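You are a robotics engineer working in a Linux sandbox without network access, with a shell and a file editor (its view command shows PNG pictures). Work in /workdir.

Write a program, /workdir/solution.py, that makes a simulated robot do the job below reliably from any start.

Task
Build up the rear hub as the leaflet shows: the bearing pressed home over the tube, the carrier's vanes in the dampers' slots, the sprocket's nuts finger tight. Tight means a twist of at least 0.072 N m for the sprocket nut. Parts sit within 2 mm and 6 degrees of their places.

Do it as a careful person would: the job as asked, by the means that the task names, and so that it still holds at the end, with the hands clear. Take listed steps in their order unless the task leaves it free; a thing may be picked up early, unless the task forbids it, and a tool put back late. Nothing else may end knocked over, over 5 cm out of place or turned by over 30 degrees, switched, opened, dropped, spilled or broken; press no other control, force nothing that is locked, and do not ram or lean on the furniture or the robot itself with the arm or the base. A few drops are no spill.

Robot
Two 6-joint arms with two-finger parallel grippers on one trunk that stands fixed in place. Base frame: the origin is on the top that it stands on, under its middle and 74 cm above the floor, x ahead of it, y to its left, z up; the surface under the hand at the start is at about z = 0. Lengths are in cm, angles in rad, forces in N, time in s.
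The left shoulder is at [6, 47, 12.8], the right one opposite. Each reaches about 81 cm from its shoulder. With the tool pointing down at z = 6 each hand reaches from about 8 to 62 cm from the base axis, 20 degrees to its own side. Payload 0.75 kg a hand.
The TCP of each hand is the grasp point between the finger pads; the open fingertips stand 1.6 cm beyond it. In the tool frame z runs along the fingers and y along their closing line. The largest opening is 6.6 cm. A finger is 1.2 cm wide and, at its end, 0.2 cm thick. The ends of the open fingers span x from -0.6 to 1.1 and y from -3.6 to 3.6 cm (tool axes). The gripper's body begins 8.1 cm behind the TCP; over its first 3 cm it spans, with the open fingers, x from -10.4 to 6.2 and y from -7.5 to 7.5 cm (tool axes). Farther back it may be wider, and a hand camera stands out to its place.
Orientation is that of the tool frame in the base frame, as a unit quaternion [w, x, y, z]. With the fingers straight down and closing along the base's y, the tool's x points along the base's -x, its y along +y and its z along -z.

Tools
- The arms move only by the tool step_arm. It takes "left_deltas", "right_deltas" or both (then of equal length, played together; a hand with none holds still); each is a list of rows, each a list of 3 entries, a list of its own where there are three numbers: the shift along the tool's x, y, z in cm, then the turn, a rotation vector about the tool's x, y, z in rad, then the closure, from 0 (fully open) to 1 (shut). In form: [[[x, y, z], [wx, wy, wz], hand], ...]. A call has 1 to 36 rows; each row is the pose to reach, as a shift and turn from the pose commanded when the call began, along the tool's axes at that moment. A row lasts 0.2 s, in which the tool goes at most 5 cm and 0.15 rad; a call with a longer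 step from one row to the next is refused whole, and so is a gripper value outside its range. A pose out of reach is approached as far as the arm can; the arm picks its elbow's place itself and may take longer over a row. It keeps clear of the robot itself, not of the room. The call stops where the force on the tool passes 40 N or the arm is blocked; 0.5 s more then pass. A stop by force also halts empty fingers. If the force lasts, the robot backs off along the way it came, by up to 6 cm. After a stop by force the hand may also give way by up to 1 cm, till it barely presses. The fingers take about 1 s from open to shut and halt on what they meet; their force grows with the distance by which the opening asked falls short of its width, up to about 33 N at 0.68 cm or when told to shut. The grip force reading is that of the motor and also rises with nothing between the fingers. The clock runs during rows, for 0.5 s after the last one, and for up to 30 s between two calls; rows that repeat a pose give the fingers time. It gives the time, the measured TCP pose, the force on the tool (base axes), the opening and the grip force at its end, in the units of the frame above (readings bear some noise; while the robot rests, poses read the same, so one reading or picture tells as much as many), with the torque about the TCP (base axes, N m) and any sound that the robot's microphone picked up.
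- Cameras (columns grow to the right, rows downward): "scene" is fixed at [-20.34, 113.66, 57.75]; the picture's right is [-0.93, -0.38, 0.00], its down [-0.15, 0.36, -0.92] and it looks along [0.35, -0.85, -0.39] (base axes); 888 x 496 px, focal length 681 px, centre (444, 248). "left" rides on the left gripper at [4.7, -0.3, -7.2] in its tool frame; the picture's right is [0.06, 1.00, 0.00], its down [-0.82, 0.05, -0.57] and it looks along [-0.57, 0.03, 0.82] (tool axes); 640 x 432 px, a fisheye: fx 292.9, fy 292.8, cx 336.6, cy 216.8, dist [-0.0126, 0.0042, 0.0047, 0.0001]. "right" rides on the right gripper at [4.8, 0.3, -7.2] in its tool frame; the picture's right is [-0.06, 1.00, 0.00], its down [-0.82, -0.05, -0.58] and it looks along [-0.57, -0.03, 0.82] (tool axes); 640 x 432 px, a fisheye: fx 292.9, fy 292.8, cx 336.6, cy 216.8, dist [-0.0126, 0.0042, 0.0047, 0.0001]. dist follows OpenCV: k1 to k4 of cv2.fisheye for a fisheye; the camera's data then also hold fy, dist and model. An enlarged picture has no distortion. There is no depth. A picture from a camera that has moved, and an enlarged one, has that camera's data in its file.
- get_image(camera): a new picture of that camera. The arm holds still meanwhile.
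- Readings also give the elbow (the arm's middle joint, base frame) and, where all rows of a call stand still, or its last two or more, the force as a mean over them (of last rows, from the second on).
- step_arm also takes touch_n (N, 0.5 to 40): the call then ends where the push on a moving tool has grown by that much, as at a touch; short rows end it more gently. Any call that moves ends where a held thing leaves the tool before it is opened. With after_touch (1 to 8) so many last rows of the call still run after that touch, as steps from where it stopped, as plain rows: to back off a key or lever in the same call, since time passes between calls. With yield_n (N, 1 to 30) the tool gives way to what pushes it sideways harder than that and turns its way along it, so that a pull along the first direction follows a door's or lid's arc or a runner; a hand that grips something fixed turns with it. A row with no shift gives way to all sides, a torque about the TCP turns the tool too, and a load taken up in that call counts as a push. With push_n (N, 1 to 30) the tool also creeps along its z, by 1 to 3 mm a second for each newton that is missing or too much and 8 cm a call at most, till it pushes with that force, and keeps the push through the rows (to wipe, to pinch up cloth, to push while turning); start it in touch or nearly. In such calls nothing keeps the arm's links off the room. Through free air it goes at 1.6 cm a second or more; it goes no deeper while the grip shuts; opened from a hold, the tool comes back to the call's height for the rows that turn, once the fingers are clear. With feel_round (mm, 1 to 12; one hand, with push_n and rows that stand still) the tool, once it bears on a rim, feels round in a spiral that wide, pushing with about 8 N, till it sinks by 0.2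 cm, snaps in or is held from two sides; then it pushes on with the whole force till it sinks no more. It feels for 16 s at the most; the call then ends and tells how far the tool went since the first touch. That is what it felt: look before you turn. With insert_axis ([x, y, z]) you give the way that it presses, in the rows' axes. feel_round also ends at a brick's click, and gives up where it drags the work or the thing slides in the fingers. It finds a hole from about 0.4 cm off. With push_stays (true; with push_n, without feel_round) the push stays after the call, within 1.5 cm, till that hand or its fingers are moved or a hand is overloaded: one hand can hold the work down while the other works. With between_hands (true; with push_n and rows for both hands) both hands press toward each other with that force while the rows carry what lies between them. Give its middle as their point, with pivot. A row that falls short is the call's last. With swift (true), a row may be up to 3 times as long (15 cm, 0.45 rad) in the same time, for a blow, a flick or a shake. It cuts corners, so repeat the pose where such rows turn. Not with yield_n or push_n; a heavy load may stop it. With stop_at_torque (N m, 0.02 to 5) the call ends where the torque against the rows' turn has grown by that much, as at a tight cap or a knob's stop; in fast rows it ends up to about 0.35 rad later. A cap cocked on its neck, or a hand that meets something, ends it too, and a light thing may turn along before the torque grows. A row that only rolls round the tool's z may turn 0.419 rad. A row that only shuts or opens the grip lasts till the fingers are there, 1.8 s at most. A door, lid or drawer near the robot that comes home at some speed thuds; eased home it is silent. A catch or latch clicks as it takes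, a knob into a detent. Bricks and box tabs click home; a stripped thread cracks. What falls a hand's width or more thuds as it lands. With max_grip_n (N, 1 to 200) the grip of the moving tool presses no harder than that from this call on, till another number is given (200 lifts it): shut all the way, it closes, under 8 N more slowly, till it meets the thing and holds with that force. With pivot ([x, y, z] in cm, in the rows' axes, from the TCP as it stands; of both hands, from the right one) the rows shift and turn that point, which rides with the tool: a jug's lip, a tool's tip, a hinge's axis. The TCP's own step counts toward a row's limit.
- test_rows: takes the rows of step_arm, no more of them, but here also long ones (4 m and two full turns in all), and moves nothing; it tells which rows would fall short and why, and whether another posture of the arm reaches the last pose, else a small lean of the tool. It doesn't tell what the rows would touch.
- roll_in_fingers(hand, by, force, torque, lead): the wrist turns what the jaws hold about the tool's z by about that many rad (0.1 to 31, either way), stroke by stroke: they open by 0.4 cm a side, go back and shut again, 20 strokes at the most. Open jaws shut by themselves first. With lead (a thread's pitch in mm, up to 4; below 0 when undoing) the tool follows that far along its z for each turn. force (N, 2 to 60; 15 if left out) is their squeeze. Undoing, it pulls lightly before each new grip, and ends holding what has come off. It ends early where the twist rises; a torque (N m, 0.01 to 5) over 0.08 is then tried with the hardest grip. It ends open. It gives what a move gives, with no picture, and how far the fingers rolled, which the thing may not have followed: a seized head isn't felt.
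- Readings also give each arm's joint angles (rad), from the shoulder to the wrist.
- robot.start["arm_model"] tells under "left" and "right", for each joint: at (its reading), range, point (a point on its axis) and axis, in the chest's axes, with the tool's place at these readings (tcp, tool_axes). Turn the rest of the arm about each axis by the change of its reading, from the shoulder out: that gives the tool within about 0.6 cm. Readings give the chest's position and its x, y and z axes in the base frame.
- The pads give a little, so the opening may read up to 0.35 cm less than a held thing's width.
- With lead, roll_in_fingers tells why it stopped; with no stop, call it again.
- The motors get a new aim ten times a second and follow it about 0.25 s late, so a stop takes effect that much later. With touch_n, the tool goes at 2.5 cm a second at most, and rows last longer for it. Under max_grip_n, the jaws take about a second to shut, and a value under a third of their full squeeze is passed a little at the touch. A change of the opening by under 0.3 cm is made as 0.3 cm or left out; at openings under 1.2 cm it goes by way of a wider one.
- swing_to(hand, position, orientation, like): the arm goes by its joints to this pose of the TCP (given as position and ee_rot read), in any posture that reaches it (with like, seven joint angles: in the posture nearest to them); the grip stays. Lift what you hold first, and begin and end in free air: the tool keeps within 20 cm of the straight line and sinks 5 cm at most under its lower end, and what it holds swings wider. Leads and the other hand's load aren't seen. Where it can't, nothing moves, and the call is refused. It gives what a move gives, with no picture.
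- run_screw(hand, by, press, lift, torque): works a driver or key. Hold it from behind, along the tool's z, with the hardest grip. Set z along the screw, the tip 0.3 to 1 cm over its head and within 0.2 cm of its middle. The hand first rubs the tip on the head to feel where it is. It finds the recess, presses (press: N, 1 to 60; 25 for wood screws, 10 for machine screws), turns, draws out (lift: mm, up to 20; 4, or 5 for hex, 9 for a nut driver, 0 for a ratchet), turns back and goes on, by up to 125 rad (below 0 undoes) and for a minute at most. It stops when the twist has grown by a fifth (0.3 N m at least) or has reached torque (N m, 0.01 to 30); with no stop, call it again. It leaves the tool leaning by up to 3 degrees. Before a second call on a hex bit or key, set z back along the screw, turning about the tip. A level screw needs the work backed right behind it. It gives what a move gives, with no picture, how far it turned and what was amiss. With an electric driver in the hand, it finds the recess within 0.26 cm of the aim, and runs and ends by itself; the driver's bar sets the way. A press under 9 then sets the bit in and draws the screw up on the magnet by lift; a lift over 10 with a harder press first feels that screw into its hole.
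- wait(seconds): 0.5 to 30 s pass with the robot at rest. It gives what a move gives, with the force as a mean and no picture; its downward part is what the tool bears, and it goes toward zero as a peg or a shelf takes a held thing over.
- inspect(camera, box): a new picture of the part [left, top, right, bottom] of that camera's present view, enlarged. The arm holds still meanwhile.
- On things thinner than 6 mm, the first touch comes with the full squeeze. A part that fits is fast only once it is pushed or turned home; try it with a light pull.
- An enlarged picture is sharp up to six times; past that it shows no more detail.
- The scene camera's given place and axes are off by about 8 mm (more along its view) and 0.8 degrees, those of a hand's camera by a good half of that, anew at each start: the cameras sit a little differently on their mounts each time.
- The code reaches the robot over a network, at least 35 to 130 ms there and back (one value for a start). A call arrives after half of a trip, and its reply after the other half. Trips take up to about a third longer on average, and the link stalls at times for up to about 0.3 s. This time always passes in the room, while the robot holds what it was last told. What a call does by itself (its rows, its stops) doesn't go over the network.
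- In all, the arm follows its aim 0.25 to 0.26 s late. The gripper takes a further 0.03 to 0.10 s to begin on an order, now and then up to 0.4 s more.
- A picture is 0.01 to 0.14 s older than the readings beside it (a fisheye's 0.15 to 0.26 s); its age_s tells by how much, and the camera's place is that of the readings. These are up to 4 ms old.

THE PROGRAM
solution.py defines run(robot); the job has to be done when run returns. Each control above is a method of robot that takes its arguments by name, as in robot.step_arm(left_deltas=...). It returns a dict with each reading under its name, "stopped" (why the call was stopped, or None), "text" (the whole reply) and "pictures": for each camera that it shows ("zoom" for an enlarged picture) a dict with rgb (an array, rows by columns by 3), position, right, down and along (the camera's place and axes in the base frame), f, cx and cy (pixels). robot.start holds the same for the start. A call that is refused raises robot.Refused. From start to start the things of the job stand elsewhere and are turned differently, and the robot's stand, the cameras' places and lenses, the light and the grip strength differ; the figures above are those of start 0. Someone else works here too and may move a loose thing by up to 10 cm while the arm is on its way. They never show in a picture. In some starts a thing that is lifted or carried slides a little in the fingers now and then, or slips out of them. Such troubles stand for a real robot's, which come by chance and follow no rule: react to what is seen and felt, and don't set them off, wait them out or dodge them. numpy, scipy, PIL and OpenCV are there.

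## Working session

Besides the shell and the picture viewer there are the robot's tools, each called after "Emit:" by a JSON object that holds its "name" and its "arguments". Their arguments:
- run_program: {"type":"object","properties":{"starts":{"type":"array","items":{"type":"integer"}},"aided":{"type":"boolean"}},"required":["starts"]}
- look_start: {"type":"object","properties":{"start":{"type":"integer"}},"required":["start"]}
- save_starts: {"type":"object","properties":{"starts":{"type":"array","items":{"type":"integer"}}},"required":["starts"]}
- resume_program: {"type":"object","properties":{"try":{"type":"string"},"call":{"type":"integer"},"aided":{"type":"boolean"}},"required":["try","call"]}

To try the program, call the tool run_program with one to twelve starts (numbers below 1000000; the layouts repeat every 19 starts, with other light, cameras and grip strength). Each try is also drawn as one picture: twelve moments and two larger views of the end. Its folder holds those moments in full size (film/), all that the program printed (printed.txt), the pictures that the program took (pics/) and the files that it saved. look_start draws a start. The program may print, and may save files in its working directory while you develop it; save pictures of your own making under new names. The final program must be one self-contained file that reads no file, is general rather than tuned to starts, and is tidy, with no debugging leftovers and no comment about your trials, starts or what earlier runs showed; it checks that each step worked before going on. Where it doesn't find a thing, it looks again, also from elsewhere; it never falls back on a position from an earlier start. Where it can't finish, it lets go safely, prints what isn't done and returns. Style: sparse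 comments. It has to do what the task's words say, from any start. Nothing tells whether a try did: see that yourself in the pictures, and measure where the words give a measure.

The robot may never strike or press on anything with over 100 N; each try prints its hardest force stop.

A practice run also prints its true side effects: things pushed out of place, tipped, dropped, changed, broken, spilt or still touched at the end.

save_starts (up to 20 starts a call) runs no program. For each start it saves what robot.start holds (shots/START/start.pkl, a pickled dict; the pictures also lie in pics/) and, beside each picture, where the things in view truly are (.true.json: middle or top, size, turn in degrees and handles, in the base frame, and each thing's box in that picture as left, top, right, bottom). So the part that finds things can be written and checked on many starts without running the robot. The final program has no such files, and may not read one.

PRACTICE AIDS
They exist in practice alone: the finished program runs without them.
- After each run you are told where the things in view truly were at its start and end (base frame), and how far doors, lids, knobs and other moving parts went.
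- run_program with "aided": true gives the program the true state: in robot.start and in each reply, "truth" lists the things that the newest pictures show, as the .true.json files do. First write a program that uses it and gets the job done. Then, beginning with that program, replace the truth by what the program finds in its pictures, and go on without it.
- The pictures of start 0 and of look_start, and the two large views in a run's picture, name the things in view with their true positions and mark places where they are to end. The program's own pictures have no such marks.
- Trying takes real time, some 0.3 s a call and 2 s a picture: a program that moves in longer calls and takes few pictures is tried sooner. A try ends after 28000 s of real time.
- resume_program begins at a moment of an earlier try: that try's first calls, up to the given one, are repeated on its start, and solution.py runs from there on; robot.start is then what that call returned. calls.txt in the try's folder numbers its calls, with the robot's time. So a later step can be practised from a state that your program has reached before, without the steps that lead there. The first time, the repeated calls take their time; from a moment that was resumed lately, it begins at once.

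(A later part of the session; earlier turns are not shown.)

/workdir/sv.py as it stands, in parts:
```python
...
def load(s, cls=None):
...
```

```bash
cd /workdir && ls runs | tail; cat runs/026_start209/trace.txt | cut -c1-200 | head -230
```

```text
025_start203
025_start204
025_start205
025_start206
025_start207
025_start208
026_start209
026_start213
026_start217
026_start223
   0 STEP 0 t 0
  57    match r hub 0.79 n444 [0.02 0.19 0.05 deg | -0.03 0.07 0.07] true d(-0.0 0.1) z[0.0, 7.1] yaw 0 tilt 0
  59    match r carrier 0.77 n375 [0.13 0.03 0.08 deg | -0.03 0.13 -0.04] true d(0.0 0.1) z[0.0, 4.6] yaw 0 tilt 0
  61    match r carrier 0.70 n380 [-0.05 0.23 0.20 deg | 0.05 0.03 -0.01] true d(-0.1 0.1) z[0.0, 4.6] yaw 0 tilt 0
  63    match r carrier 0.73 n375 [0.26 0.44 0.02 deg | -0.07 0.00 -0.05] true d(0.0 0.2) z[0.0, 4.6] yaw 0 tilt 0
  66    match l hub 0.67 n478 [-0.06 0.10 0.13 deg | -0.03 -0.02 0.01] true d(-0.1 0.2) z[0.0, 7.1] yaw 0 tilt 0
  68    match l hub 0.67 n480 [0.32 0.10 0.06 deg | 0.03 0.15 -0.01] true d(-0.1 0.0) z[0.0, 7.1] yaw 0 tilt 0
  70    match l hub 0.68 n479 [-0.04 0.03 0.04 deg | -0.02 -0.02 -0.00] true d(-0.1 0.2) z[0.0, 7.1] yaw 0 tilt 0
  72    match l hub 0.72 n481 [-0.21 0.39 0.09 deg | -0.16 -0.01 0.02] true d(0.1 0.2) z[0.0, 7.1] yaw 0 tilt 0
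  72    stock 18 missing []
  72    found hub(19,13) car(34,-8) spr(35,31) tub(13,-9) bea(12,-1) dam(20,-9) nut(42,22) dam(19,-19) nut(24,36) dam(34,3) nut(27,26) dam(43,-25) nut(41,13) sta(35,31) [[0.6, -0.1, -0.1, -2.4, -0.4, 
  72 STEP 1 t 0
  72    lane (array([18.6  , 12.629]), array([21.,  0.])) ['bearing', 'damper']
  72  GRASP damper right (20.39 -9.19 0.00 | -175.5 tilt 0.0) span 40 cost 0.0 q5 0.0
  75    match r damper 0.85 n102 [0.71 -0.56 0.55 deg | 0.06 0.20 -0.05] true d(-0.0 0.1) z[0.0, 2.4] yaw -0 tilt 0
  85    lower False left -0.05 push 1.3
  86    grasped w 2.98 push 5.9 [0.00 0.00 0.00 deg | 0.04 0.09 0.07]
  87  SET DOWN damper
  89    held 0.55/0.58 slid 0.20 [0.05 -0.33 -1.53 deg | 0.06 0.02 -0.04] w 2.98 true d(-0.1 0.0) z[2.5, 5.0] yaw 1 tilt 1
  94    lower True left 0.42 push 18.7
  96    lane (array([18.6  , 12.629]), array([21.,  0.])) ['bearing']
  96  GRASP bearing left (12.30 -0.70 0.00 | -0.0 tilt 0.0) span 48 cost 0.0 q5 0.1
  99    match l bearing 0.73 n162 [0.26 0.00 0.00 deg | -0.05 -0.09 -0.04] true d(-0.0 0.2) z[0.0, 1.2] yaw 0 tilt 0
 104    lower False left 0.06 push 0.4
 105    grasped w 3.59 push 7.2 [0.00 0.00 0.00 deg | -0.07 0.00 -0.03]
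 106  SET DOWN bearing
 108    held 0.62/0.63 slid 0.04 [0.19 0.48 0.01 deg | -0.07 -0.00 -0.00] w 3.59 true d(-0.1 0.3) z[1.9, 3.2] yaw 0 tilt 2
 112    lower True left 0.61 push 8.2
 114    lane (array([18.6  , 12.629]), array([21.,  0.])) []
 114  GRASP hub left (18.60 12.63 0.00 | 15.7 tilt 0.0) span 37 cost 0.0 q5 0.1
 116    match l hub 0.67 n454 [0.02 0.04 0.10 deg | -0.02 0.05 0.00] true d(-0.1 0.1) z[0.0, 7.1] yaw 0 tilt 0
 122    lower False left 0.05 push 1.8
 123    grasped w 4.79 push 5.7 [0.00 0.00 0.00 deg | -0.00 0.00 0.00]
 126    bear 0 z 5.62 [-0.8, 3.9, -16.0]  
 129    match l hub 0.67 n454 [-0.03 0.12 0.24 deg | -0.03 1.01 0.03] true d(-0.1 0.3) z[0.0, 7.1] yaw 0 tilt 0
 129    lane (array([20.395,  1.145]), array([21.,  0.])) []
 129  GRASP tube right (13.09 -8.85 0.00 | 0.0 tilt 0.0) span 39 cost 0.0 q5 -0.2
 132    match r tube 0.78 n106 [0.22 0.14 -0.00 deg | -0.02 0.03 0.34] true d(-0.1 0.1) z[0.0, 4.8] yaw 0 tilt 0
 137    lower False left -0.01 push 0.5
 138    grasped w 1.58 push 6.3 [0.00 0.00 0.00 deg | -0.02 0.00 0.06]
 141    held 0.76/0.76 slid 0.08 [0.04 -0.03 -0.00 deg | -0.03 0.00 -0.01] w 1.58 true d(-0.1 0.3) z[8.7, 13.6] yaw 0 tilt 0
 142    match r hub 0.69 n350 [0.02 0.22 0.11 deg | -0.00 0.06 0.05] true d(-0.1 0.2) z[0.0, 7.1] yaw -0 tilt 0
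 147    held 0.73/0.73 slid 0.01 [0.05 -0.02 -0.00 deg | -0.03 0.00 -0.01] w 1.58 true d(-0.0 0.3) z[6.2, 11.1] yaw 0 tilt 0
 154    lower False left -0.04 push 1.9
 156 STEP 2 t 267
 156  GRASP bearing left (48.03 33.96 0.00 | -22.2 tilt 0.0) span 44 cost 0.0 q5 0.1
 159    match l bearing 0.72 n162 [0.03 0.39 -0.00 deg | -0.02 -0.00 -0.02] true d(-0.2 0.2) z[0.0, 1.2] yaw 0 tilt 0
 167    lower False left 0.01 push 1.4
 168    grasped w 3.59 push 7.4 [0.00 0.00 0.00 deg | -0.13 0.00 0.10]
 171    held 0.63/0.63 slid 0.07 [-0.09 0.94 0.01 deg | -0.13 -0.01 0.14] w 3.59 true d(-0.0 0.2) z[9.8, 11.1] yaw 0 tilt 2
 172    match l hub 0.72 n285 [0.01 0.06 -0.05 deg | 0.01 -0.05 -0.05] true d(-0.1 0.2) z[0.0, 7.1] yaw 0 tilt 0
 177    held 0.61/0.61 slid 0.02 [-0.13 0.95 0.01 deg | -0.13 -0.01 0.15] w 3.59 true d(-0.0 0.2) z[7.6, 8.9] yaw 0 tilt 1
 180    lower True left 0.20 push 7.5
 182 STEP 3 t 302
 184    match l hub 0.71 n338 [0.06 0.10 0.06 deg | 0.01 0.02 0.01] true d(-0.1 0.2) z[0.0, 7.1] yaw -0 tilt 0
 191    lower True left 0.45 push 3.9
 192    bear 12 z 7.19 [0.6, -1.4, 10.6]  
 193    bear 22 z 7.19 [0.5, -3.2, 17.5]  
 194    bear 30 z 7.11 [0.4, -3.9, 23.1] snap 
 195    bear 0 z 7.11 [0.0, -0.8, 0.7] snap 
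 196 STEP 4 t 318
 196  GRASP damper right (30.09 -26.06 0.00 | 158.3 tilt 0.0) span 32 cost 0.0 q5 -0.0
 199    match r damper 0.85 n102 [0.58 -0.19 1.14 deg | -0.05 0.04 -0.11] true d(-0.1 0.1) z[0.0, 2.4] yaw 1 tilt 0
 204    lower False left -0.09 push 0.6
 205    grasped w 2.98 push 5.7 [0.00 0.00 0.00 deg | -0.03 -0.06 0.13]
 208    held 0.54/0.55 slid 0.16 [-0.27 0.20 -0.65 deg | -0.04 -0.09 0.01] w 2.98 true d(-0.1 0.1) z[9.8, 12.4] yaw 1 tilt 1
 209    match r hub 0.68 n208 [0.00 -0.03 0.05 deg | 0.02 0.03 0.04] true d(-0.1 0.2) z[0.0, 7.1] yaw -0 tilt 0
 214    held 0.47/0.50 slid 0.13 [0.59 -0.66 -0.89 deg | 0.01 -0.07 0.04] w 2.98 true d(-0.1 0.1) z[7.5, 10.0] yaw 2 tilt 0
 223    held 0.46/0.53 slid 0.07 [0.94 -1.43 -1.00 deg | 0.03 -0.07 0.04] w 2.98 true d(-0.0 0.1) z[7.3, 9.9] yaw 2 tilt 1
 227    lower True left 0.10 push 7.8
 229 STEP 5 t 359
 229  GRASP damper right (19.47 -19.15 0.00 | 21.5 tilt 0.0) span 31 cost 0.0 q5 -0.4
 231    match r damper 0.82 n106 [-0.24 0.40 -0.19 deg | -0.11 0.12 -0.15] true d(-0.0 -0.0) z[0.0, 2.4] yaw -0 tilt 0
 236    lower False left 0.01 push -0.3
 237    grasped w 2.98 push 6.8 [0.00 0.00 0.00 deg | -0.02 -0.05 0.05]
 240    held 0.54/0.55 slid 0.16 [-0.20 0.02 -0.92 deg | 0.02 0.04 0.05] w 2.98 true d(-0.1 0.0) z[10.0, 12.4] yaw 1 tilt 0
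 241    match r hub 0.79 n248 [0.04 0.08 -0.14 deg | -0.01 0.02 -0.00] true d(-0.1 0.2) z[0.0, 7.1] yaw 0 tilt 0
 246    held 0.55/0.56 slid 0.02 [-0.21 -0.03 -0.91 deg | 0.02 0.04 0.03] w 2.98 true d(-0.1 0.0) z[7.7, 10.1] yaw 1 tilt 0
 251    lower False left -0.04 push 1.0
 253 STEP 6 t 387
 253  GRASP damper right (43.34 -25.43 0.00 | -170.3 tilt 0.0) span 43 cost 0.0 q5 1.4
 255    match r damper 0.79 n102 [-0.14 0.09 0.08 deg | 0.15 0.09 -0.15] true d(-0.1 0.1) z[0.0, 2.4] yaw 0 tilt 0
 260    lower False left -0.00 push 1.4
 261    grasped w 2.98 push 5.3 [0.00 0.00 0.00 deg | 0.01 -0.03 0.04]
 264    held 0.45/0.54 slid 0.21 [0.95 0.66 0.75 deg | -0.03 0.01 -0.08] w 2.98 true d(-0.2 0.1) z[10.1, 12.6] yaw -2 tilt 1
 265    match r hub 0.78 n194 [-0.06 0.03 0.05 deg | -0.00 -0.02 -0.03] true d(-0.1 0.2) z[0.0, 7.1] yaw 0 tilt 0
 269    held 0.59/0.59 slid 0.06 [0.55 0.29 0.67 deg | -0.01 -0.02 -0.07] w 2.98 true d(-0.1 0.1) z[7.8, 10.4] yaw -1 tilt 1
 274    lower False left 0.03 push 1.0
 276 STEP 7 t 416
 276  GRASP damper left (33.96 3.17 0.00 | 88.4 tilt 0.0) span 52 cost 0.0 q5 1.7
 279    match l damper 0.72 n102 [-0.62 -0.49 -0.36 deg | 0.18 0.15 -0.12] true d(-0.0 0.2) z[0.0, 2.4] yaw -0 tilt 0
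 287    lower False left -0.09 push 0.6
 288    grasped w 2.98 push 2.6 [0.00 0.00 0.00 deg | -0.01 0.02 0.15]
 291    held 0.51/0.50 slid 0.08 [-0.20 -0.34 0.13 deg | 0.02 0.05 0.10] w 2.98 true d(-0.0 0.2) z[10.4, 12.8] yaw -1 tilt 0
 292    match l hub 0.67 n171 [-0.02 0.17 -0.08 deg | -0.05 -0.07 -0.02] true d(-0.1 0.3) z[0.0, 7.1] yaw 0 tilt 0
 300    held 0.51/0.62 slid 0.27 [-0.56 -0.65 -0.07 deg | 0.14 -0.00 0.30] w 2.98 true d(-0.0 0.1) z[7.4, 9.9] yaw -0 tilt 1
 306    held 0.64/0.64 slid 0.08 [-0.62 -0.77 -0.24 deg | 0.18 -0.01 0.36] w 2.98 true d(-0.0 0.1) z[7.3, 9.8] yaw -1 tilt 1
 310    lower True left 0.44 push 8.6
 312 STEP 8 t 462
 312  GRASP carrier right (34.47 -8.30 0.00 | 15.7 tilt 0.0) span 48 cost 0.0 q5 -0.1
 315    match r carrier 0.63 n329 [0.02 0.06 0.12 deg | 0.05 0.05 -0.01] true d(-0.1 0.1) z[0.0, 4.6] yaw 0 tilt 0
 323    lower False left 0.03 push 1.2
 324    grasped w 3.46 push 3.7 [0.00 0.00 0.00 deg | -0.19 -0.19 -0.00]
 327    match r hub 0.81 n135 [0.06 0.07 0.12 deg | 0.04 0.07 0.05] true d(-0.1 0.2) z[0.0, 7.1] yaw -0 tilt 0
 329    held 0.64/0.64 slid 0.05 [-0.21 0.31 -0.04 deg | -0.19 -0.18 -0.00] w 3.46 true d(-0.2 0.2) z[10.6, 15.4] yaw -0 tilt 1
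 334    held 0.63/0.62 slid 0.01 [-0.23 0.32 -0.02 deg | -0.19 -0.17 -0.01] w 3.46 true d(-0.1 0.2) z[7.6, 12.3] yaw 0 tilt 0
 337    lower True left 1.10 push 1.9
 339 STEP 9 t 499
 339  GRASP sprocket left (34.64 30.79 2.20 | -0.2 tilt 0.0) span 33 cost 0.0 q5 -0.4
 342    match l sprocket 0.82 n315 [0.09 0.07 -0.00 deg | 0.01 -0.06 0.03] true d(-0.2 0.3) z[2.2, 2.8] yaw 0 tilt 0
 347    lower False left 0.08 push 1.8
 348    grasped w 1.18 push 5.0 [0.00 0.00 0.00 deg | 0.00 0.02 -0.05]
 351    held 0.70/0.72 slid 0.29 [-0.24 -0.94 -0.94 deg | 0.04 0.05 -0.17] w 1.16 true d(-0.1 0.2) z[12.1, 13.5] yaw -0 tilt 3
 352    match l carrier 0.65 n120 [-0.19 -0.28 -0.21 deg | -0.02 -0.20 -0.11] true d(-0.1 0.2) z[5.4, 10.0] yaw 0 tilt 0
 359    held 0.72/0.72 slid 0.04 [-0.16 -1.18 -1.04 deg | 0.05 0.06 -0.16] w 1.16 true d(-0.1 0.3) z[10.0, 10.7] yaw 0 tilt 0
 360    lower True left 1.24 push 2.9
 361 !! HITCH the sprocket does not go in
 362    lane (array([20.433,  1.007]), array([20.433,  1.007])) []
 364    held 0.75/0.75 slid 0.04 [0.12 -1.28 -1.09 deg | 0.05 0.06 -0.16] w 1.16 true d(-0.1 0.2) z[12.9, 13.7] yaw 0 tilt 1
 365    match l carrier 0.67 n154 [-0.37 -0.26 -0.13 deg | -0.01 -0.01 -0.01] true d(-0.1 0.2) z[5.4, 10.0] yaw 0 tilt 0
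 370    held 0.71/0.71 slid 0.02 [0.21 -1.40 -1.12 deg | 0.05 0.06 -0.16] w 1.16 true d(-0.1 0.2) z[10.4, 11.2] yaw 0 tilt 1
 375    lower True left -0.12 push 2.4
 377 STEP 10 t 544
 377  GRASP nut left (41.73 22.03 0.00 | 8.4 tilt 0.0) span 44 cost 0.0 q5 -0.2
 379    match l nut 0.84 n103 [0.09 0.04 -0.13 deg | 0.04 0.02 0.08] true d(-0.1 0.2) z[0.0, 1.1] yaw -0 tilt 0
 384    lower False left 0.06 push 0.4
 385    grasped w 1.22 push 7.9 [0.00 0.00 0.00 deg | -0.00 -0.05 -0.03]
 388    held 0.73/0.74 slid 0.06 [-1.27 -0.07 0.08 deg | 0.01 -0.06 0.02] w 1.22 true d(-0.1 0.1) z[12.7, 13.7] yaw 0 tilt 1
 389    match l carrier 0.60 n250 [-0.11 -0.02 0.30 deg | 0.01 0.03 0.04] true d(-0.1 0.2) z[5.4, 10.0] yaw 0 tilt 0
 394    held 0.59/0.63 slid 0.02 [-1.70 -0.02 0.19 deg | 0.01 -0.07 0.02] w 1.22 true d(0.0 0.1) z[10.1, 11.2] yaw -0 tilt 1
 397    lower True left 0.86 push 5.2
 398 !! HITCH the nut does not go in
 398    lane (array([20.429,  1.027]), array([20.429,  1.027])) []
 400    held 0.72/0.72 slid 0.01 [-1.64 -0.11 0.10 deg | 0.01 -0.07 0.02] w 1.22 true d(0.0 0.1) z[12.9, 14.1] yaw 0 tilt 2
 401    match l carrier 0.60 n253 [-0.09 0.04 0.05 deg | -0.03 0.03 -0.03] true d(-0.1 0.1) z[5.4, 10.0] yaw -0 tilt 0
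 405    held 0.59/0.62 slid 0.01 [-1.84 -0.09 0.15 deg | 0.01 -0.08 0.03] w 1.22 true d(-0.0 0.1) z[10.2, 11.3] yaw -0 tilt 1
 409    lower True left 0.23 push 9.7
 411    lane (array([20.395,  1.05 ]), array([20.395,  1.05 ])) []
 413    match l carrier 0.64 n127 [-0.08 0.10 0.26 deg | 0.01 -0.05 0.04] true d(-0.0 0.2) z[5.4, 10.0] yaw -0 tilt 0
 414    match l nut 0.86 n103 [-0.14 -0.02 -0.37 deg | 0.01 -0.00 0.04] true d(-0.0 0.2) z[9.0, 10.1] yaw 0 tilt 0
 421    lower False left 0.03 push 1.0
 423    roll 4.97 q5 2.85 z 9.39 Mz -0.02 w 1.22 [0.0, 1.6, 2.5] 
 425    lower False left -0.24 push -0.4
 427    roll 5.23 q5 2.85 z 9.21 Mz 0.00 w 1.22 [-0.3, -0.3, 1.9] 
 429    lower False left -0.23 push -0.3
 431    roll 5.24 q5 2.84 z 9.14 Mz -0.02 w 1.22 [-2.5, 3.8, 0.0] 
 433    lower False left -0.21 push -1.3
 435    roll 5.24 q5 2.85 z 9.08 Mz 0.03 w 1.22 [-0.8, -0.4, 2.4] 
 437    lower False left -0.14 push -0.7
 439    roll 5.24 q5 2.85 z 9.01 Mz 0.02 w 1.22 [0.0, 0.4, -0.1] 
 441    lower False left -0.12 push -1.0
 443    roll 5.24 q5 2.85 z 8.94 Mz 0.00 w 1.22 [-0.6, -0.1, -0.6] 
 445    lower False left -0.09 push 0.5
 447    roll 5.24 q5 2.85 z 8.86 Mz 0.02 w 1.22 [-1.2, 2.3, 0.1] 
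 449    lower False left 0.04 push 0.5
 451    roll 5.24 q5 -0.95 z 8.90 Mz -0.21 w 1.22 [0.5, -1.8, 1.3] stopped in row 9 (left hand): the torque grew by the amount asked; the commanded pose is now the mea
 453    roll 3.74 q5 -0.81 z 8.92 Mz -0.05 w 1.22 [-0.9, 1.7, 0.1] stopped in row 3 (left hand): the torque grew by the amount asked; the commanded pose is now the mea
 456 STEP 11 t 683
 456  GRASP nut left (24.18 36.28 0.00 | 16.4 tilt 0.0) span 21 cost 0.0 q5 -0.3
 458    match l nut 0.83 n103 [0.05 -0.06 -4.31 deg | -0.01 -0.03 0.08] true d(-0.2 0.2) z[0.0, 1.1] yaw -0 tilt 0
 463    lower False left -0.01 push 1.0
 464    grasped w 1.22 push 5.5 [0.00 0.00 0.00 deg | -0.00 -0.02 0.08]
 467    held 0.73/0.73 slid 0.03 [0.20 -0.04 0.16 deg | 0.01 -0.00 0.06] w 1.22 true d(-0.1 0.1) z[12.2, 13.3] yaw 1 tilt 1
 468    match l carrier 0.53 n90 [-0.01 0.02 -1.43 deg | 0.09 0.05 -0.04] true d(-0.1 0.2) z[5.4, 10.0] yaw 0 tilt 0
 477    held 0.73/0.73 slid 0.01 [0.24 -0.03 0.21 deg | 0.00 -0.00 0.07] w 1.22 true d(-0.1 0.2) z[9.8, 10.9] yaw 0 tilt 0
 480    lower True left 0.15 push 7.6
 484    match l carrier 0.51 n108 [0.02 0.06 0.29 deg | -0.03 0.05 0.03] true d(-0.1 0.2) z[5.4, 10.0] yaw -0 tilt 0
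 485    match l nut 0.83 n103 [-0.16 -0.11 -0.16 deg | -0.00 0.02 0.05] true d(-0.1 0.2) z[9.0, 10.1] yaw 0 tilt 0
 491    lower False left 0.03 push 1.7
 493    roll 4.97 q5 2.85 z 9.46 Mz -0.04 w 1.20 [-0.3, -1.3, 3.2] 
 495    lower False left -0.21 push 0.3
 497    roll 5.23 q5 2.84 z 9.21 Mz -0.01 w 1.20 [0.2, 0.7, 1.2] 
 499    lower False left -0.27 push 0.0
 501    roll 5.24 q5 2.84 z 9.09 Mz 0.00 w 1.20 [0.9, -2.3, 1.4] 
 503    lower False left -0.27 push 0.2
 505    roll 5.24 q5 2.84 z 8.99 Mz -0.01 w 1.20 [0.3, 0.8, 1.1] 
 507    lower False left -0.24 push -0.2
 509    roll 5.24 q5 2.84 z 8.91 Mz 0.02 w 1.20 [0.0, -0.3, 0.3] 
 511    lower False left -0.20 push 0.0
 513    roll 5.24 q5 2.83 z 8.85 Mz 0.02 w 1.22 [0.9, -1.8, -0.2] 
 515    lower False left -0.13 push -1.7
 517    roll 5.24 q5 2.84 z 8.83 Mz 0.03 w 1.20 [0.4, -1.7, -0.3] 
 519    lower False left -0.04 push 0.0
 521    roll 5.24 q5 -0.92 z 8.84 Mz -0.19 w 1.22 [0.5, 0.4, 4.1] stopped in row 9 (left hand): the torque grew by the amount asked; the commanded pose is now the mea
 523    roll 3.71 q5 -0.77 z 8.86 Mz -0.05 w 1.22 [-0.7, 1.3, 0.2] stopped in row 3 (left hand): the torque grew by the amount asked; the commanded pose is now the mea
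 526 STEP 12 t 816
 526  GRASP nut left (40.85 12.97 0.00 | 4.9 tilt 0.0) span 49 cost 0.0 q5 -0.3
 528    match l nut 0.80 n103 [0.07 -0.01 -1.54 deg | 0.01 0.02 0.08] true d(-0.1 0.2) z[0.0, 1.1] yaw -0 tilt 0
 533    lower False left -0.25 push -0.3
 534    grasped w 1.20 push 0.6 [0.00 0.00 0.00 deg | 0.00 0.30 0.27]
 537    held 0.63/0.65 slid 0.10 [-0.71 -0.03 -0.10 deg | 0.01 0.27 0.36] w 1.20 true d(-0.0 0.1) z[12.9, 14.0] yaw 0 tilt 1
 538    match l carrier 0.72 n225 [-0.01 -0.16 -0.94 deg | -0.02 0.06 -0.05] true d(-0.1 0.2) z[5.4, 10.0] yaw 1 tilt 0
 543    held 0.56/0.59 slid 0.02 [-1.04 -0.13 -0.18 deg | 0.01 0.25 0.36] w 1.20 true d(0.0 0.1) z[10.2, 11.3] yaw 0 tilt 1
 546    lower True left 0.90 push 6.7
 547 !! HITCH the nut does not go in
 547    lane (array([20.419,  1.167]), array([20.419,  1.167])) []
 549    held 0.65/0.62 slid 0.01 [-1.06 -0.10 -0.16 deg | 0.01 0.26 0.36] w 1.20 true d(0.0 0.2) z[12.9, 14.0] yaw -0 tilt 2
 550    match l carrier 0.71 n231 [-0.00 -0.16 0.12 deg | -0.03 -0.03 -0.02] true d(-0.1 0.3) z[5.4, 10.0] yaw 1 tilt 0
 559    held 0.66/0.74 slid 0.15 [0.66 -0.04 -0.21 deg | 0.01 0.34 0.26] w 1.20 true d(-0.1 0.2) z[9.6, 10.7] yaw 0 tilt 1
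 565    held 0.60/0.60 slid 0.01 [0.69 -0.12 -0.11 deg | 0.00 0.34 0.27] w 1.20 true d(-0.1 0.2) z[10.0, 11.1] yaw 0 tilt 0
 567    lower True left 0.87 push 11.2
 568 !! HITCH the nut does not go in
 569    lane (array([20.4  ,  1.128]), array([20.4  ,  1.128])) []
 569  SET DOWN nut
 571    held 0.61/0.62 slid 0.00 [0.67 0.08 -0.08 deg | 0.00 0.34 0.27] w 1.20 true d(-0.1 0.3) z[2.7, 3.8] yaw 0 tilt 0
 575    lower True left 0.65 push 9.8
 577  GRASP nut left (29.94 13.89 0.00 | -135.5 tilt 0.0) span 41 cost 0.0 q5 -1.2
 579    match l nut 0.85 n103 [-0.09 -0.01 -0.07 deg | -0.02 -0.04 0.11] true d(-0.0 0.3) z[0.0, 1.1] yaw 1 tilt 0
 584    lower False left 0.06 push 1.4
 585    grasped w 1.22 push 5.5 [0.00 0.00 0.00 deg | -0.00 -0.02 -0.02]
 588    held 0.78/0.79 slid 0.05 [0.49 -0.21 0.13 deg | 0.01 -0.02 -0.06] w 1.22 true d(-0.0 0.1) z[12.7, 13.8] yaw 0 tilt 0
 589    match l carrier 0.61 n229 [0.03 -0.06 -0.05 deg | 0.01 0.03 0.02] true d(-0.1 0.2) z[5.4, 10.0] yaw 1 tilt 0
 596    held 0.68/0.68 slid 0.01 [0.54 -0.25 0.24 deg | 0.01 -0.01 -0.07] w 1.22 true d(-0.1 0.2) z[9.9, 11.0] yaw -0 tilt 0
 599    lower True left 0.18 push 4.7
 601    lane (array([20.403,  1.161]), array([20.403,  1.161])) []
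 603    match l carrier 0.61 n178 [-0.10 0.01 0.21 deg | 0.00 -0.02 0.04] true d(-0.1 0.2) z[5.4, 10.0] yaw 0 tilt 0
 604    match l nut 0.85 n103 [-0.17 -0.03 -0.28 deg | 0.03 0.02 0.03] true d(-0.1 0.3) z[9.0, 10.1] yaw -0 tilt 0
 611    lower False left 0.02 push 1.0
 613    roll 4.83 q5 2.85 z 9.45 Mz -0.02 w 1.20 [0.8, 1.1, 0.1] 
 615    lower False left -0.13 push 0.2
 617    roll 5.24 q5 2.85 z 9.21 Mz 0.01 w 1.20 [1.3, -1.3, 3.8] 
 619    lower False left -0.28 push -0.4
 621    roll 5.23 q5 2.84 z 9.04 Mz 0.04 w 1.22 [-0.4, 1.7, 0.5] 
 623    lower False left -0.27 push -0.3
 625    roll 5.24 q5 2.84 z 8.96 Mz -0.01 w 1.20 [0.4, 2.4, 1.1] 
 627    lower False left -0.25 push -0.4
 629    roll 5.24 q5 2.84 z 8.87 Mz 0.02 w 1.20 [1.0, -2.5, 0.5] 
 631    lower False left -0.23 push 0.8
 633    roll 5.24 q5 2.84 z 8.84 Mz 0.02 w 1.22 [0.1, -0.7, 0.2] 
 635    lower False left -0.18 push 0.5
```

```bash
cd /workdir && cat > lg.py <<'E'
import pickle,sys,numpy as np
L=pickle.load(open(sys.argv[1]+'/log.pkl','rb'));a,b=int(sys.argv[2]),int(sys.argv[3]);s=sys.argv[4] if len(sys.argv)>4 else None
for i in range(a,min(b+1,len(L))):
    n,k,r=L[i]
    side=s or ('left' if 'left_deltas' in k else 'right' if 'right_deltas' in k else k.get('camera','left'))
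    rows=k.get(side+'_deltas')
    d='' if not rows else 'n%d last %s %s c%.2f'%(len(rows),np.round(rows[-1][0],2),np.round(rows[-1][1],2),rows[-1][2])
    o={x:y for x,y in k.items() if 'deltas' not in x}
    print(i,n,side[0],d,o,'t',r.get('clock'),'p',r.get(side+'_position'),'F',r.get(side+'_contact_force'),'M',r.get(side+'_moment'),'w',r.get(side+'_width'),'q6',(r.get(side+'_joint angles') or [0])[-1],r.get('heard') or '',(r.get('stopped') or '')[:60])
E
python3 lg.py runs/026_start209 445 456; echo; grep -n "HITCH\|STEP" runs/026_start213/trace.txt | cut -c1-150;  grep -n "HITCH\|STEP" runs/026_start217/trace.txt | cut -c1-150;  grep -n "HITCH\|STEP" runs/026_start223/trace.txt | cut -c1-150
```

```text
445 step_arm l n16 last [0. 0. 0.] [ 0.    0.   -5.24] c0.61 {} t 661.7 p [18.54, -2.6, 10.46] F [0.2, -2.3, 0.5] M [0.02, 0.01, -0.02] w 2.62 q6 2.384  
446 step_arm l n1 last [0. 0. 0.] [0. 0. 0.] c1.00 {} t 662.6 p [18.54, -2.56, 10.46] F [0.6, 0.6, 0.4] M [-0.16, -0.02, -0.04] w 1.22 q6 2.384  
447 step_arm l n26 last [0. 0. 0.] [0.   0.   5.24] c1.00 {'stop_at_torque': 0.1} t 668.4 p [18.42, -2.47, 10.38] F [-1.2, 2.3, 0.1] M [0.0, 0.03, 0.02] w 1.22 q6 -2.847  
448 step_arm l n1 last [0. 0. 0.] [0. 0. 0.] c0.61 {} t 669.8 p [18.42, -2.48, 10.39] F [-1.0, 1.5, -0.9] M [-0.01, -0.01, 0.02] w 2.6 q6 -2.847  
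449 step_arm l n16 last [0. 0. 0.] [ 0.    0.   -5.24] c0.61 {} t 673.5 p [18.54, -2.55, 10.49] F [0.1, -2.3, 0.5] M [0.04, 0.04, -0.01] w 2.6 q6 2.386  
450 step_arm l n1 last [0. 0. 0.] [0. 0. 0.] c1.00 {} t 674.7 p [18.51, -2.59, 10.44] F [0.5, -3.4, 2.6] M [0.1, 0.1, 0.01] w 1.2 q6 2.386  
451 step_arm l n26 last [0. 0. 0.] [0.   0.   5.24] c1.00 {'stop_at_torque': 0.1} t 676.9 p [18.52, -2.59, 10.42] F [0.5, -1.8, 1.3] M [0.1, 0.02, -0.21] w 1.22 q6 0.949  stopped in row 9 (left hand): the torque grew by the amount 
452 step_arm l n4 last [0. 0. 0.] [0.  0.  0.1] c1.00 {} t 678.3 p [18.51, -2.59, 10.43] F [-1.0, -0.6, 0.9] M [-0.01, -0.02, 0.08] w 1.2 q6 0.894  
453 step_arm l n20 last [0. 0. 0.] [0.   0.   3.74] c1.00 {'stop_at_torque': 0.1} t 679.3 p [18.34, -2.54, 10.44] F [-0.9, 1.7, 0.1] M [-0.01, 0.0, -0.05] w 1.22 q6 0.805  stopped in row 3 (left hand): the torque grew by the amount 
454 step_arm l n4 last [0. 0. 0.] [0.  0.  0.1] c1.00 {} t 680.7 p [18.36, -2.54, 10.43] F [-0.9, -0.2, 6.0] M [0.09, 0.05, 0.26] w 1.23 q6 0.742  
455 step_arm l n1 last [0. 0. 0.] [0. 0. 0.] c0.61 {} t 681.6 p [18.4, -2.66, 10.41] F [-0.1, -2.2, 0.3] M [0.06, 0.05, -0.04] w 2.62 q6 0.717  
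456 step_arm l n4 last [-0.14  0.16 -4.83] [ 0.01 -0.01 -0.01] c0.61 {} t 683.0 p [18.44, -2.65, 14.04] F [0.3, -0.6, -1.2] M [-0.05, 0.0, -0.03] w 2.62 q6 0.716  

1:   0 STEP 0 t 0
12:  72 STEP 1 t 0
17:  83 !! HITCH the fingers have not got the nut
21:  87 !! HITCH the nut is not where it was
54: 169 STEP 2 t 278
63: 191 STEP 3 t 303
70: 208 STEP 4 t 323
79: 234 STEP 5 t 357
89: 266 STEP 6 t 393
98: 291 STEP 7 t 423
107: 315 STEP 8 t 454
116: 342 STEP 9 t 487
125: 366 STEP 10 t 520
155: 437 !! HITCH the fingers have not got the nut
158: 441 !! HITCH the carrier is not where it was
166: 458 !! HITCH the fingers have not got the nut
171: 469 !! HITCH the fingers have not got the nut
176: 484 !! HITCH the fingers have not got the nut
181: 496 !! HITCH the fingers have not got the nut
186: 512 !! HITCH the fingers have not got the nut
191: 523 !! HITCH the fingers have not got the nut
196: 535 !! HITCH the fingers have not got the nut
197: 535 STEP 11 t 759
1:   0 STEP 0 t 0
12:  72 STEP 1 t 0
37: 139 STEP 2 t 230
46: 160 STEP 3 t 254
53: 177 STEP 4 t 274
62: 205 STEP 5 t 310
71: 232 STEP 6 t 342
80: 264 STEP 7 t 379
89: 289 STEP 8 t 409
98: 313 STEP 9 t 438
107: 343 STEP 10 t 478
116: 367 !! HITCH the nut does not go in
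142: 438 STEP 11 t 638
173: 524 !! HITCH the fingers have not got the nut
176: 528 !! HITCH the carrier is not where it was
183: 541 !! HITCH the fingers have not got the nut
188: 557 !! HITCH the fingers have not got the nut
193: 573 !! HITCH the fingers have not got the nut
198: 584 !! HITCH the fingers have not got the nut
203: 596 !! HITCH the fingers have not got the nut
208: 610 !! HITCH the fingers have not got the nut
213: 622 !! HITCH the fingers have not got the nut
214: 622 STEP 12 t 896
1:   0 STEP 0 t 0
12:  72 STEP 1 t 0
29: 123 STEP 2 t 200
38: 149 STEP 3 t 231
44: 161 STEP 4 t 245
53: 192 STEP 5 t 282
62: 220 STEP 6 t 316
73: 261 STEP 7 t 362
82: 287 STEP 8 t 396
91: 312 STEP 9 t 426
100: 343 STEP 10 t 466
127: 408 STEP 11 t 591
136: 429 !! HITCH the nut does not go in
161: 491 STEP 12 t 734
170: 513 !! HITCH the nut does not go in
195: 574 STEP 13 t 881
204: 598 !! HITCH the nut does not go in
229: 655 STEP 14 t 1023
```

```bash
cd /workdir && sed -n 12,25p runs/026_start213/trace.txt | cut -c1-190; echo ...; sed -n 125,172p runs/026_start213/trace.txt | cut -c1-190; echo; sed -n 155,184p runs/026_start217/trace.txt | cut -c1-190
```

```text
  72 STEP 1 t 0
  72    lane (array([44.134,  1.733]), array([24., -1.])) ['nut', 'nut', 'damper']
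  72  GRASP nut left (23.36 7.64 0.00 | 18.6 tilt 0.0) span 43 cost 0.0 q5 0.1
  74    match l nut 0.82 n102 [0.43 -0.10 1.46 deg | 0.18 0.66 -0.11] true d(-1.3 5.1) z[0.0, 1.1] yaw 1 tilt 0
  82    lower False left -0.04 push 1.0
  83 !! HITCH the fingers have not got the nut
  85    lane (array([44.134,  1.733]), array([24., -1.])) ['nut', 'nut', 'damper']
  85  GRASP nut left (23.32 8.32 -0.11 | 20.0 tilt 0.0) span 42 cost 0.0 q5 0.1
  87    match l nut 0.00 n104 [0.00 -0.00 0.88 deg | -0.91 1.42 0.11] true d(-0.3 6.6) z[0.0, 1.1] yaw 0 tilt 0
  87 !! HITCH the nut is not where it was
  88    lane (array([44.134,  1.733]), array([24., -1.])) ['nut', 'damper']
  88  GRASP nut right (20.32 -7.29 0.00 | 31.9 tilt 0.0) span 42 cost 0.0 q5 0.1
  91    match r nut 0.86 n103 [0.27 0.12 -0.85 deg | 0.02 0.09 0.15] true d(-0.8 -0.1) z[0.0, 1.1] yaw -0 tilt 0
  99    lower False left 0.01 push 0.8
...
 366 STEP 10 t 520
 366  GRASP nut left (26.23 24.75 0.00 | 43.0 tilt 0.0) span 30 cost 0.0 q5 -0.0
 368    match l nut 0.80 n102 [0.01 -0.30 4.33 deg | 0.03 0.12 -0.01] true d(-0.8 0.0) z[0.0, 1.1] yaw -0 tilt 0
 373    lower False left 0.02 push 2.1
 374    grasped w 1.21 push 7.6 [0.00 0.00 0.00 deg | 0.00 0.02 0.03]
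 377    held 0.64/0.64 slid 0.04 [0.43 0.11 -0.11 deg | -0.01 -0.02 0.03] w 1.21 true d(-0.8 0.2) z[12.5, 13.6] yaw 0 tilt 0
 378    match l carrier 0.59 n132 [-0.00 -0.06 0.09 deg | -0.00 0.00 -0.01] true d(-0.8 0.1) z[5.4, 10.0] yaw 1 tilt 0
 382    held 0.58/0.58 slid 0.02 [0.40 0.15 -0.29 deg | -0.01 -0.02 0.04] w 1.21 true d(-0.7 0.2) z[10.3, 11.4] yaw -0 tilt 1
 386    lower True left 0.13 push 7.9
 390    match l carrier 0.75 n190 [-0.03 0.12 0.03 deg | -0.04 -0.03 -0.04] true d(-0.7 0.2) z[5.4, 10.0] yaw -0 tilt 0
 391    match l nut 0.86 n103 [-0.07 0.25 0.14 deg | 0.02 0.02 0.10] true d(-0.8 0.2) z[9.0, 10.1] yaw 1 tilt 0
 397    lower False left -0.03 push 1.1
 399    roll 5.04 q5 2.84 z 9.02 Mz 0.04 w 1.21 [0.5, -0.4, 4.7] 
 401    lower False left -0.32 push -0.1
 403    roll 5.23 q5 2.84 z 8.83 Mz 0.03 w 1.21 [2.1, -1.3, 1.0] 
 405    lower False left -0.31 push -1.0
 407    roll 5.24 q5 2.84 z 8.73 Mz 0.02 w 1.21 [0.0, 0.2, 0.7] 
 409    lower False left -0.29 push -0.4
 411    roll 5.24 q5 2.84 z 8.66 Mz 0.05 w 1.21 [-0.5, -1.1, 0.3] 
 413    lower False left -0.24 push 0.0
 415    roll 5.24 q5 2.84 z 8.63 Mz 0.01 w 1.21 [-0.8, 0.4, 0.0] 
 417    lower False left -0.16 push -0.4
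 419    roll 5.24 q5 2.84 z 8.54 Mz 0.02 w 1.21 [-1.0, 1.9, -0.4] 
 421    lower False left -0.10 push -0.1
 423    roll 5.24 q5 2.84 z 8.53 Mz 0.04 w 1.21 [0.5, -0.1, 0.1] 
 425    lower False left -0.02 push 0.6
 427    roll 5.24 q5 -1.02 z 8.60 Mz -0.13 w 1.21 [-1.0, 2.0, 0.0] stopped in row 8 (left hand): the torque grew by the amount asked; the commanded pose is now the mea
 429    roll 3.80 q5 -0.41 z 8.60 Mz 0.04 w 0.00 [-1.8, 1.4, 1.8] stopped in row 3 (left hand): the held thing left the tool; the commanded pose is now the measured o
 431    roll 3.16 q5 2.84 z 8.60 Mz 0.05 w 0.00 [0.1, 6.5, 4.2] 
 436    lower True left 0.10 push 5.6
 437 !! HITCH the fingers have not got the nut
 439    lane (array([23.218, -1.668]), array([23.218, -1.668])) []
 441    match l carrier 0.42 n209 [0.03 0.04 3.28 deg | -0.17 -1.34 0.03] true d(-0.7 0.2) z[5.4, 10.0] yaw -10 tilt 0
 441 !! HITCH the carrier is not where it was
 441  LOOK FOR sprocket
 443    stock 1 missing ['hub', 'carrier', 'sprocket', 'tube', 'bearing', 'damper', 'damper', 'damper', 'nut', 'damper']
 445    stock 1 missing []
 445    lane (array([23.642, -2.996]), array([23., -2.])) []
 447    match l carrier 0.71 n200 [0.31 0.03 0.46 deg | 0.02 0.04 -0.25] true d(-0.7 0.2) z[5.4, 10.0] yaw 0 tilt 0
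 448    match l nut 0.76 n97 [-0.05 0.28 -7.16 deg | 0.04 0.02 -0.57] true d(-0.8 0.2) z[8.3, 9.3] yaw 0 tilt 0
 457    lower False left 0.01 push 1.0
 458 !! HITCH the fingers have not got the nut
 460    lane (array([23.648, -2.952]), array([23., -2.])) []
 462    match l carrier 0.68 n214 [0.06 -0.00 0.13 deg | -0.04 -0.06 0.11] true d(-0.7 0.2) z[5.4, 10.0] yaw 0 tilt 0
 463    match l nut 0.82 n94 [-0.11 0.19 -0.35 deg | 0.04 0.01 -0.75] true d(-0.8 0.2) z[8.3, 9.3] yaw 1 tilt 0
 468    lower False left 0.05 push 1.1
 469 !! HITCH the fingers have not got the nut
 471    lane (array([23.626, -3.021]), array([23., -2.])) []

 486    lower False left -0.20 push 0.0
 488    roll 5.22 q5 2.84 z 9.16 Mz 0.02 w 1.19 [-0.9, 1.3, 0.8] 
 490    lower False left -0.20 push 1.1
 492    roll 5.24 q5 2.84 z 9.06 Mz 0.03 w 1.19 [-0.5, -0.2, 0.2] 
 494    lower False left -0.21 push 1.1
 496    roll 5.24 q5 2.84 z 8.94 Mz 0.03 w 1.19 [-2.2, 3.1, 0.5] 
 498    lower False left 0.01 push -0.3
 500    roll 5.24 q5 2.84 z 9.04 Mz 0.01 w 1.19 [-0.1, 1.4, 0.5] 
 502    lower False left -0.09 push 0.4
 504    roll 5.24 q5 2.84 z 8.89 Mz 0.01 w 1.19 [-0.4, -2.0, 0.7] 
 506    lower False left -0.05 push 0.1
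 508    roll 5.24 q5 2.84 z 8.82 Mz 0.04 w 1.19 [-1.7, 2.4, 0.1] 
 513    lower False left -0.02 push 0.5
 515    roll 5.24 q5 -1.10 z 8.69 Mz -0.16 w 1.22 [-1.9, 2.4, -0.2] stopped in row 8 (left hand): the torque grew by the amount asked; the commanded pose is now the mea
 517    roll 3.89 q5 -0.95 z 8.68 Mz 0.00 w 1.22 [-2.4, 2.7, 0.6] stopped in row 3 (left hand): the torque grew by the amount asked; the commanded pose is now the mea
 519    roll 3.73 q5 -0.38 z 8.62 Mz -0.04 w 0.00 [1.4, -0.3, -0.1] stopped in row 4 (left hand): the held thing left the tool; the commanded pose is now the measured o
 521    roll 3.14 q5 2.85 z 8.67 Mz 0.01 w 0.00 [-0.4, 6.6, 4.5] 
 523    lower False left -0.07 push 0.0
 524 !! HITCH the fingers have not got the nut
 526    lane (array([25.272, -1.085]), array([25.272, -1.085])) []
 528    match l carrier 0.41 n198 [0.12 -0.05 4.10 deg | 0.53 -1.12 0.05] true d(0.4 0.3) z[5.4, 10.0] yaw -9 tilt 0
 528 !! HITCH the carrier is not where it was
 528  LOOK FOR sprocket
 530    stock 1 missing []
 530    lane (array([25.806, -2.182]), array([25., -1.])) []
 532    match l carrier 0.65 n165 [0.26 -0.10 -0.56 deg | 0.07 0.02 -0.02] true d(0.4 0.3) z[5.4, 10.0] yaw 1 tilt 0
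 533    match l nut 0.82 n93 [-0.10 0.13 -10.57 deg | 0.04 0.03 -0.71] true d(0.5 0.4) z[8.3, 9.3] yaw 1 tilt 0
 540    lower False left 0.01 push 0.5
 541 !! HITCH the fingers have not got the nut
 543    lane (array([25.879, -2.165]), array([25., -1.])) []
```

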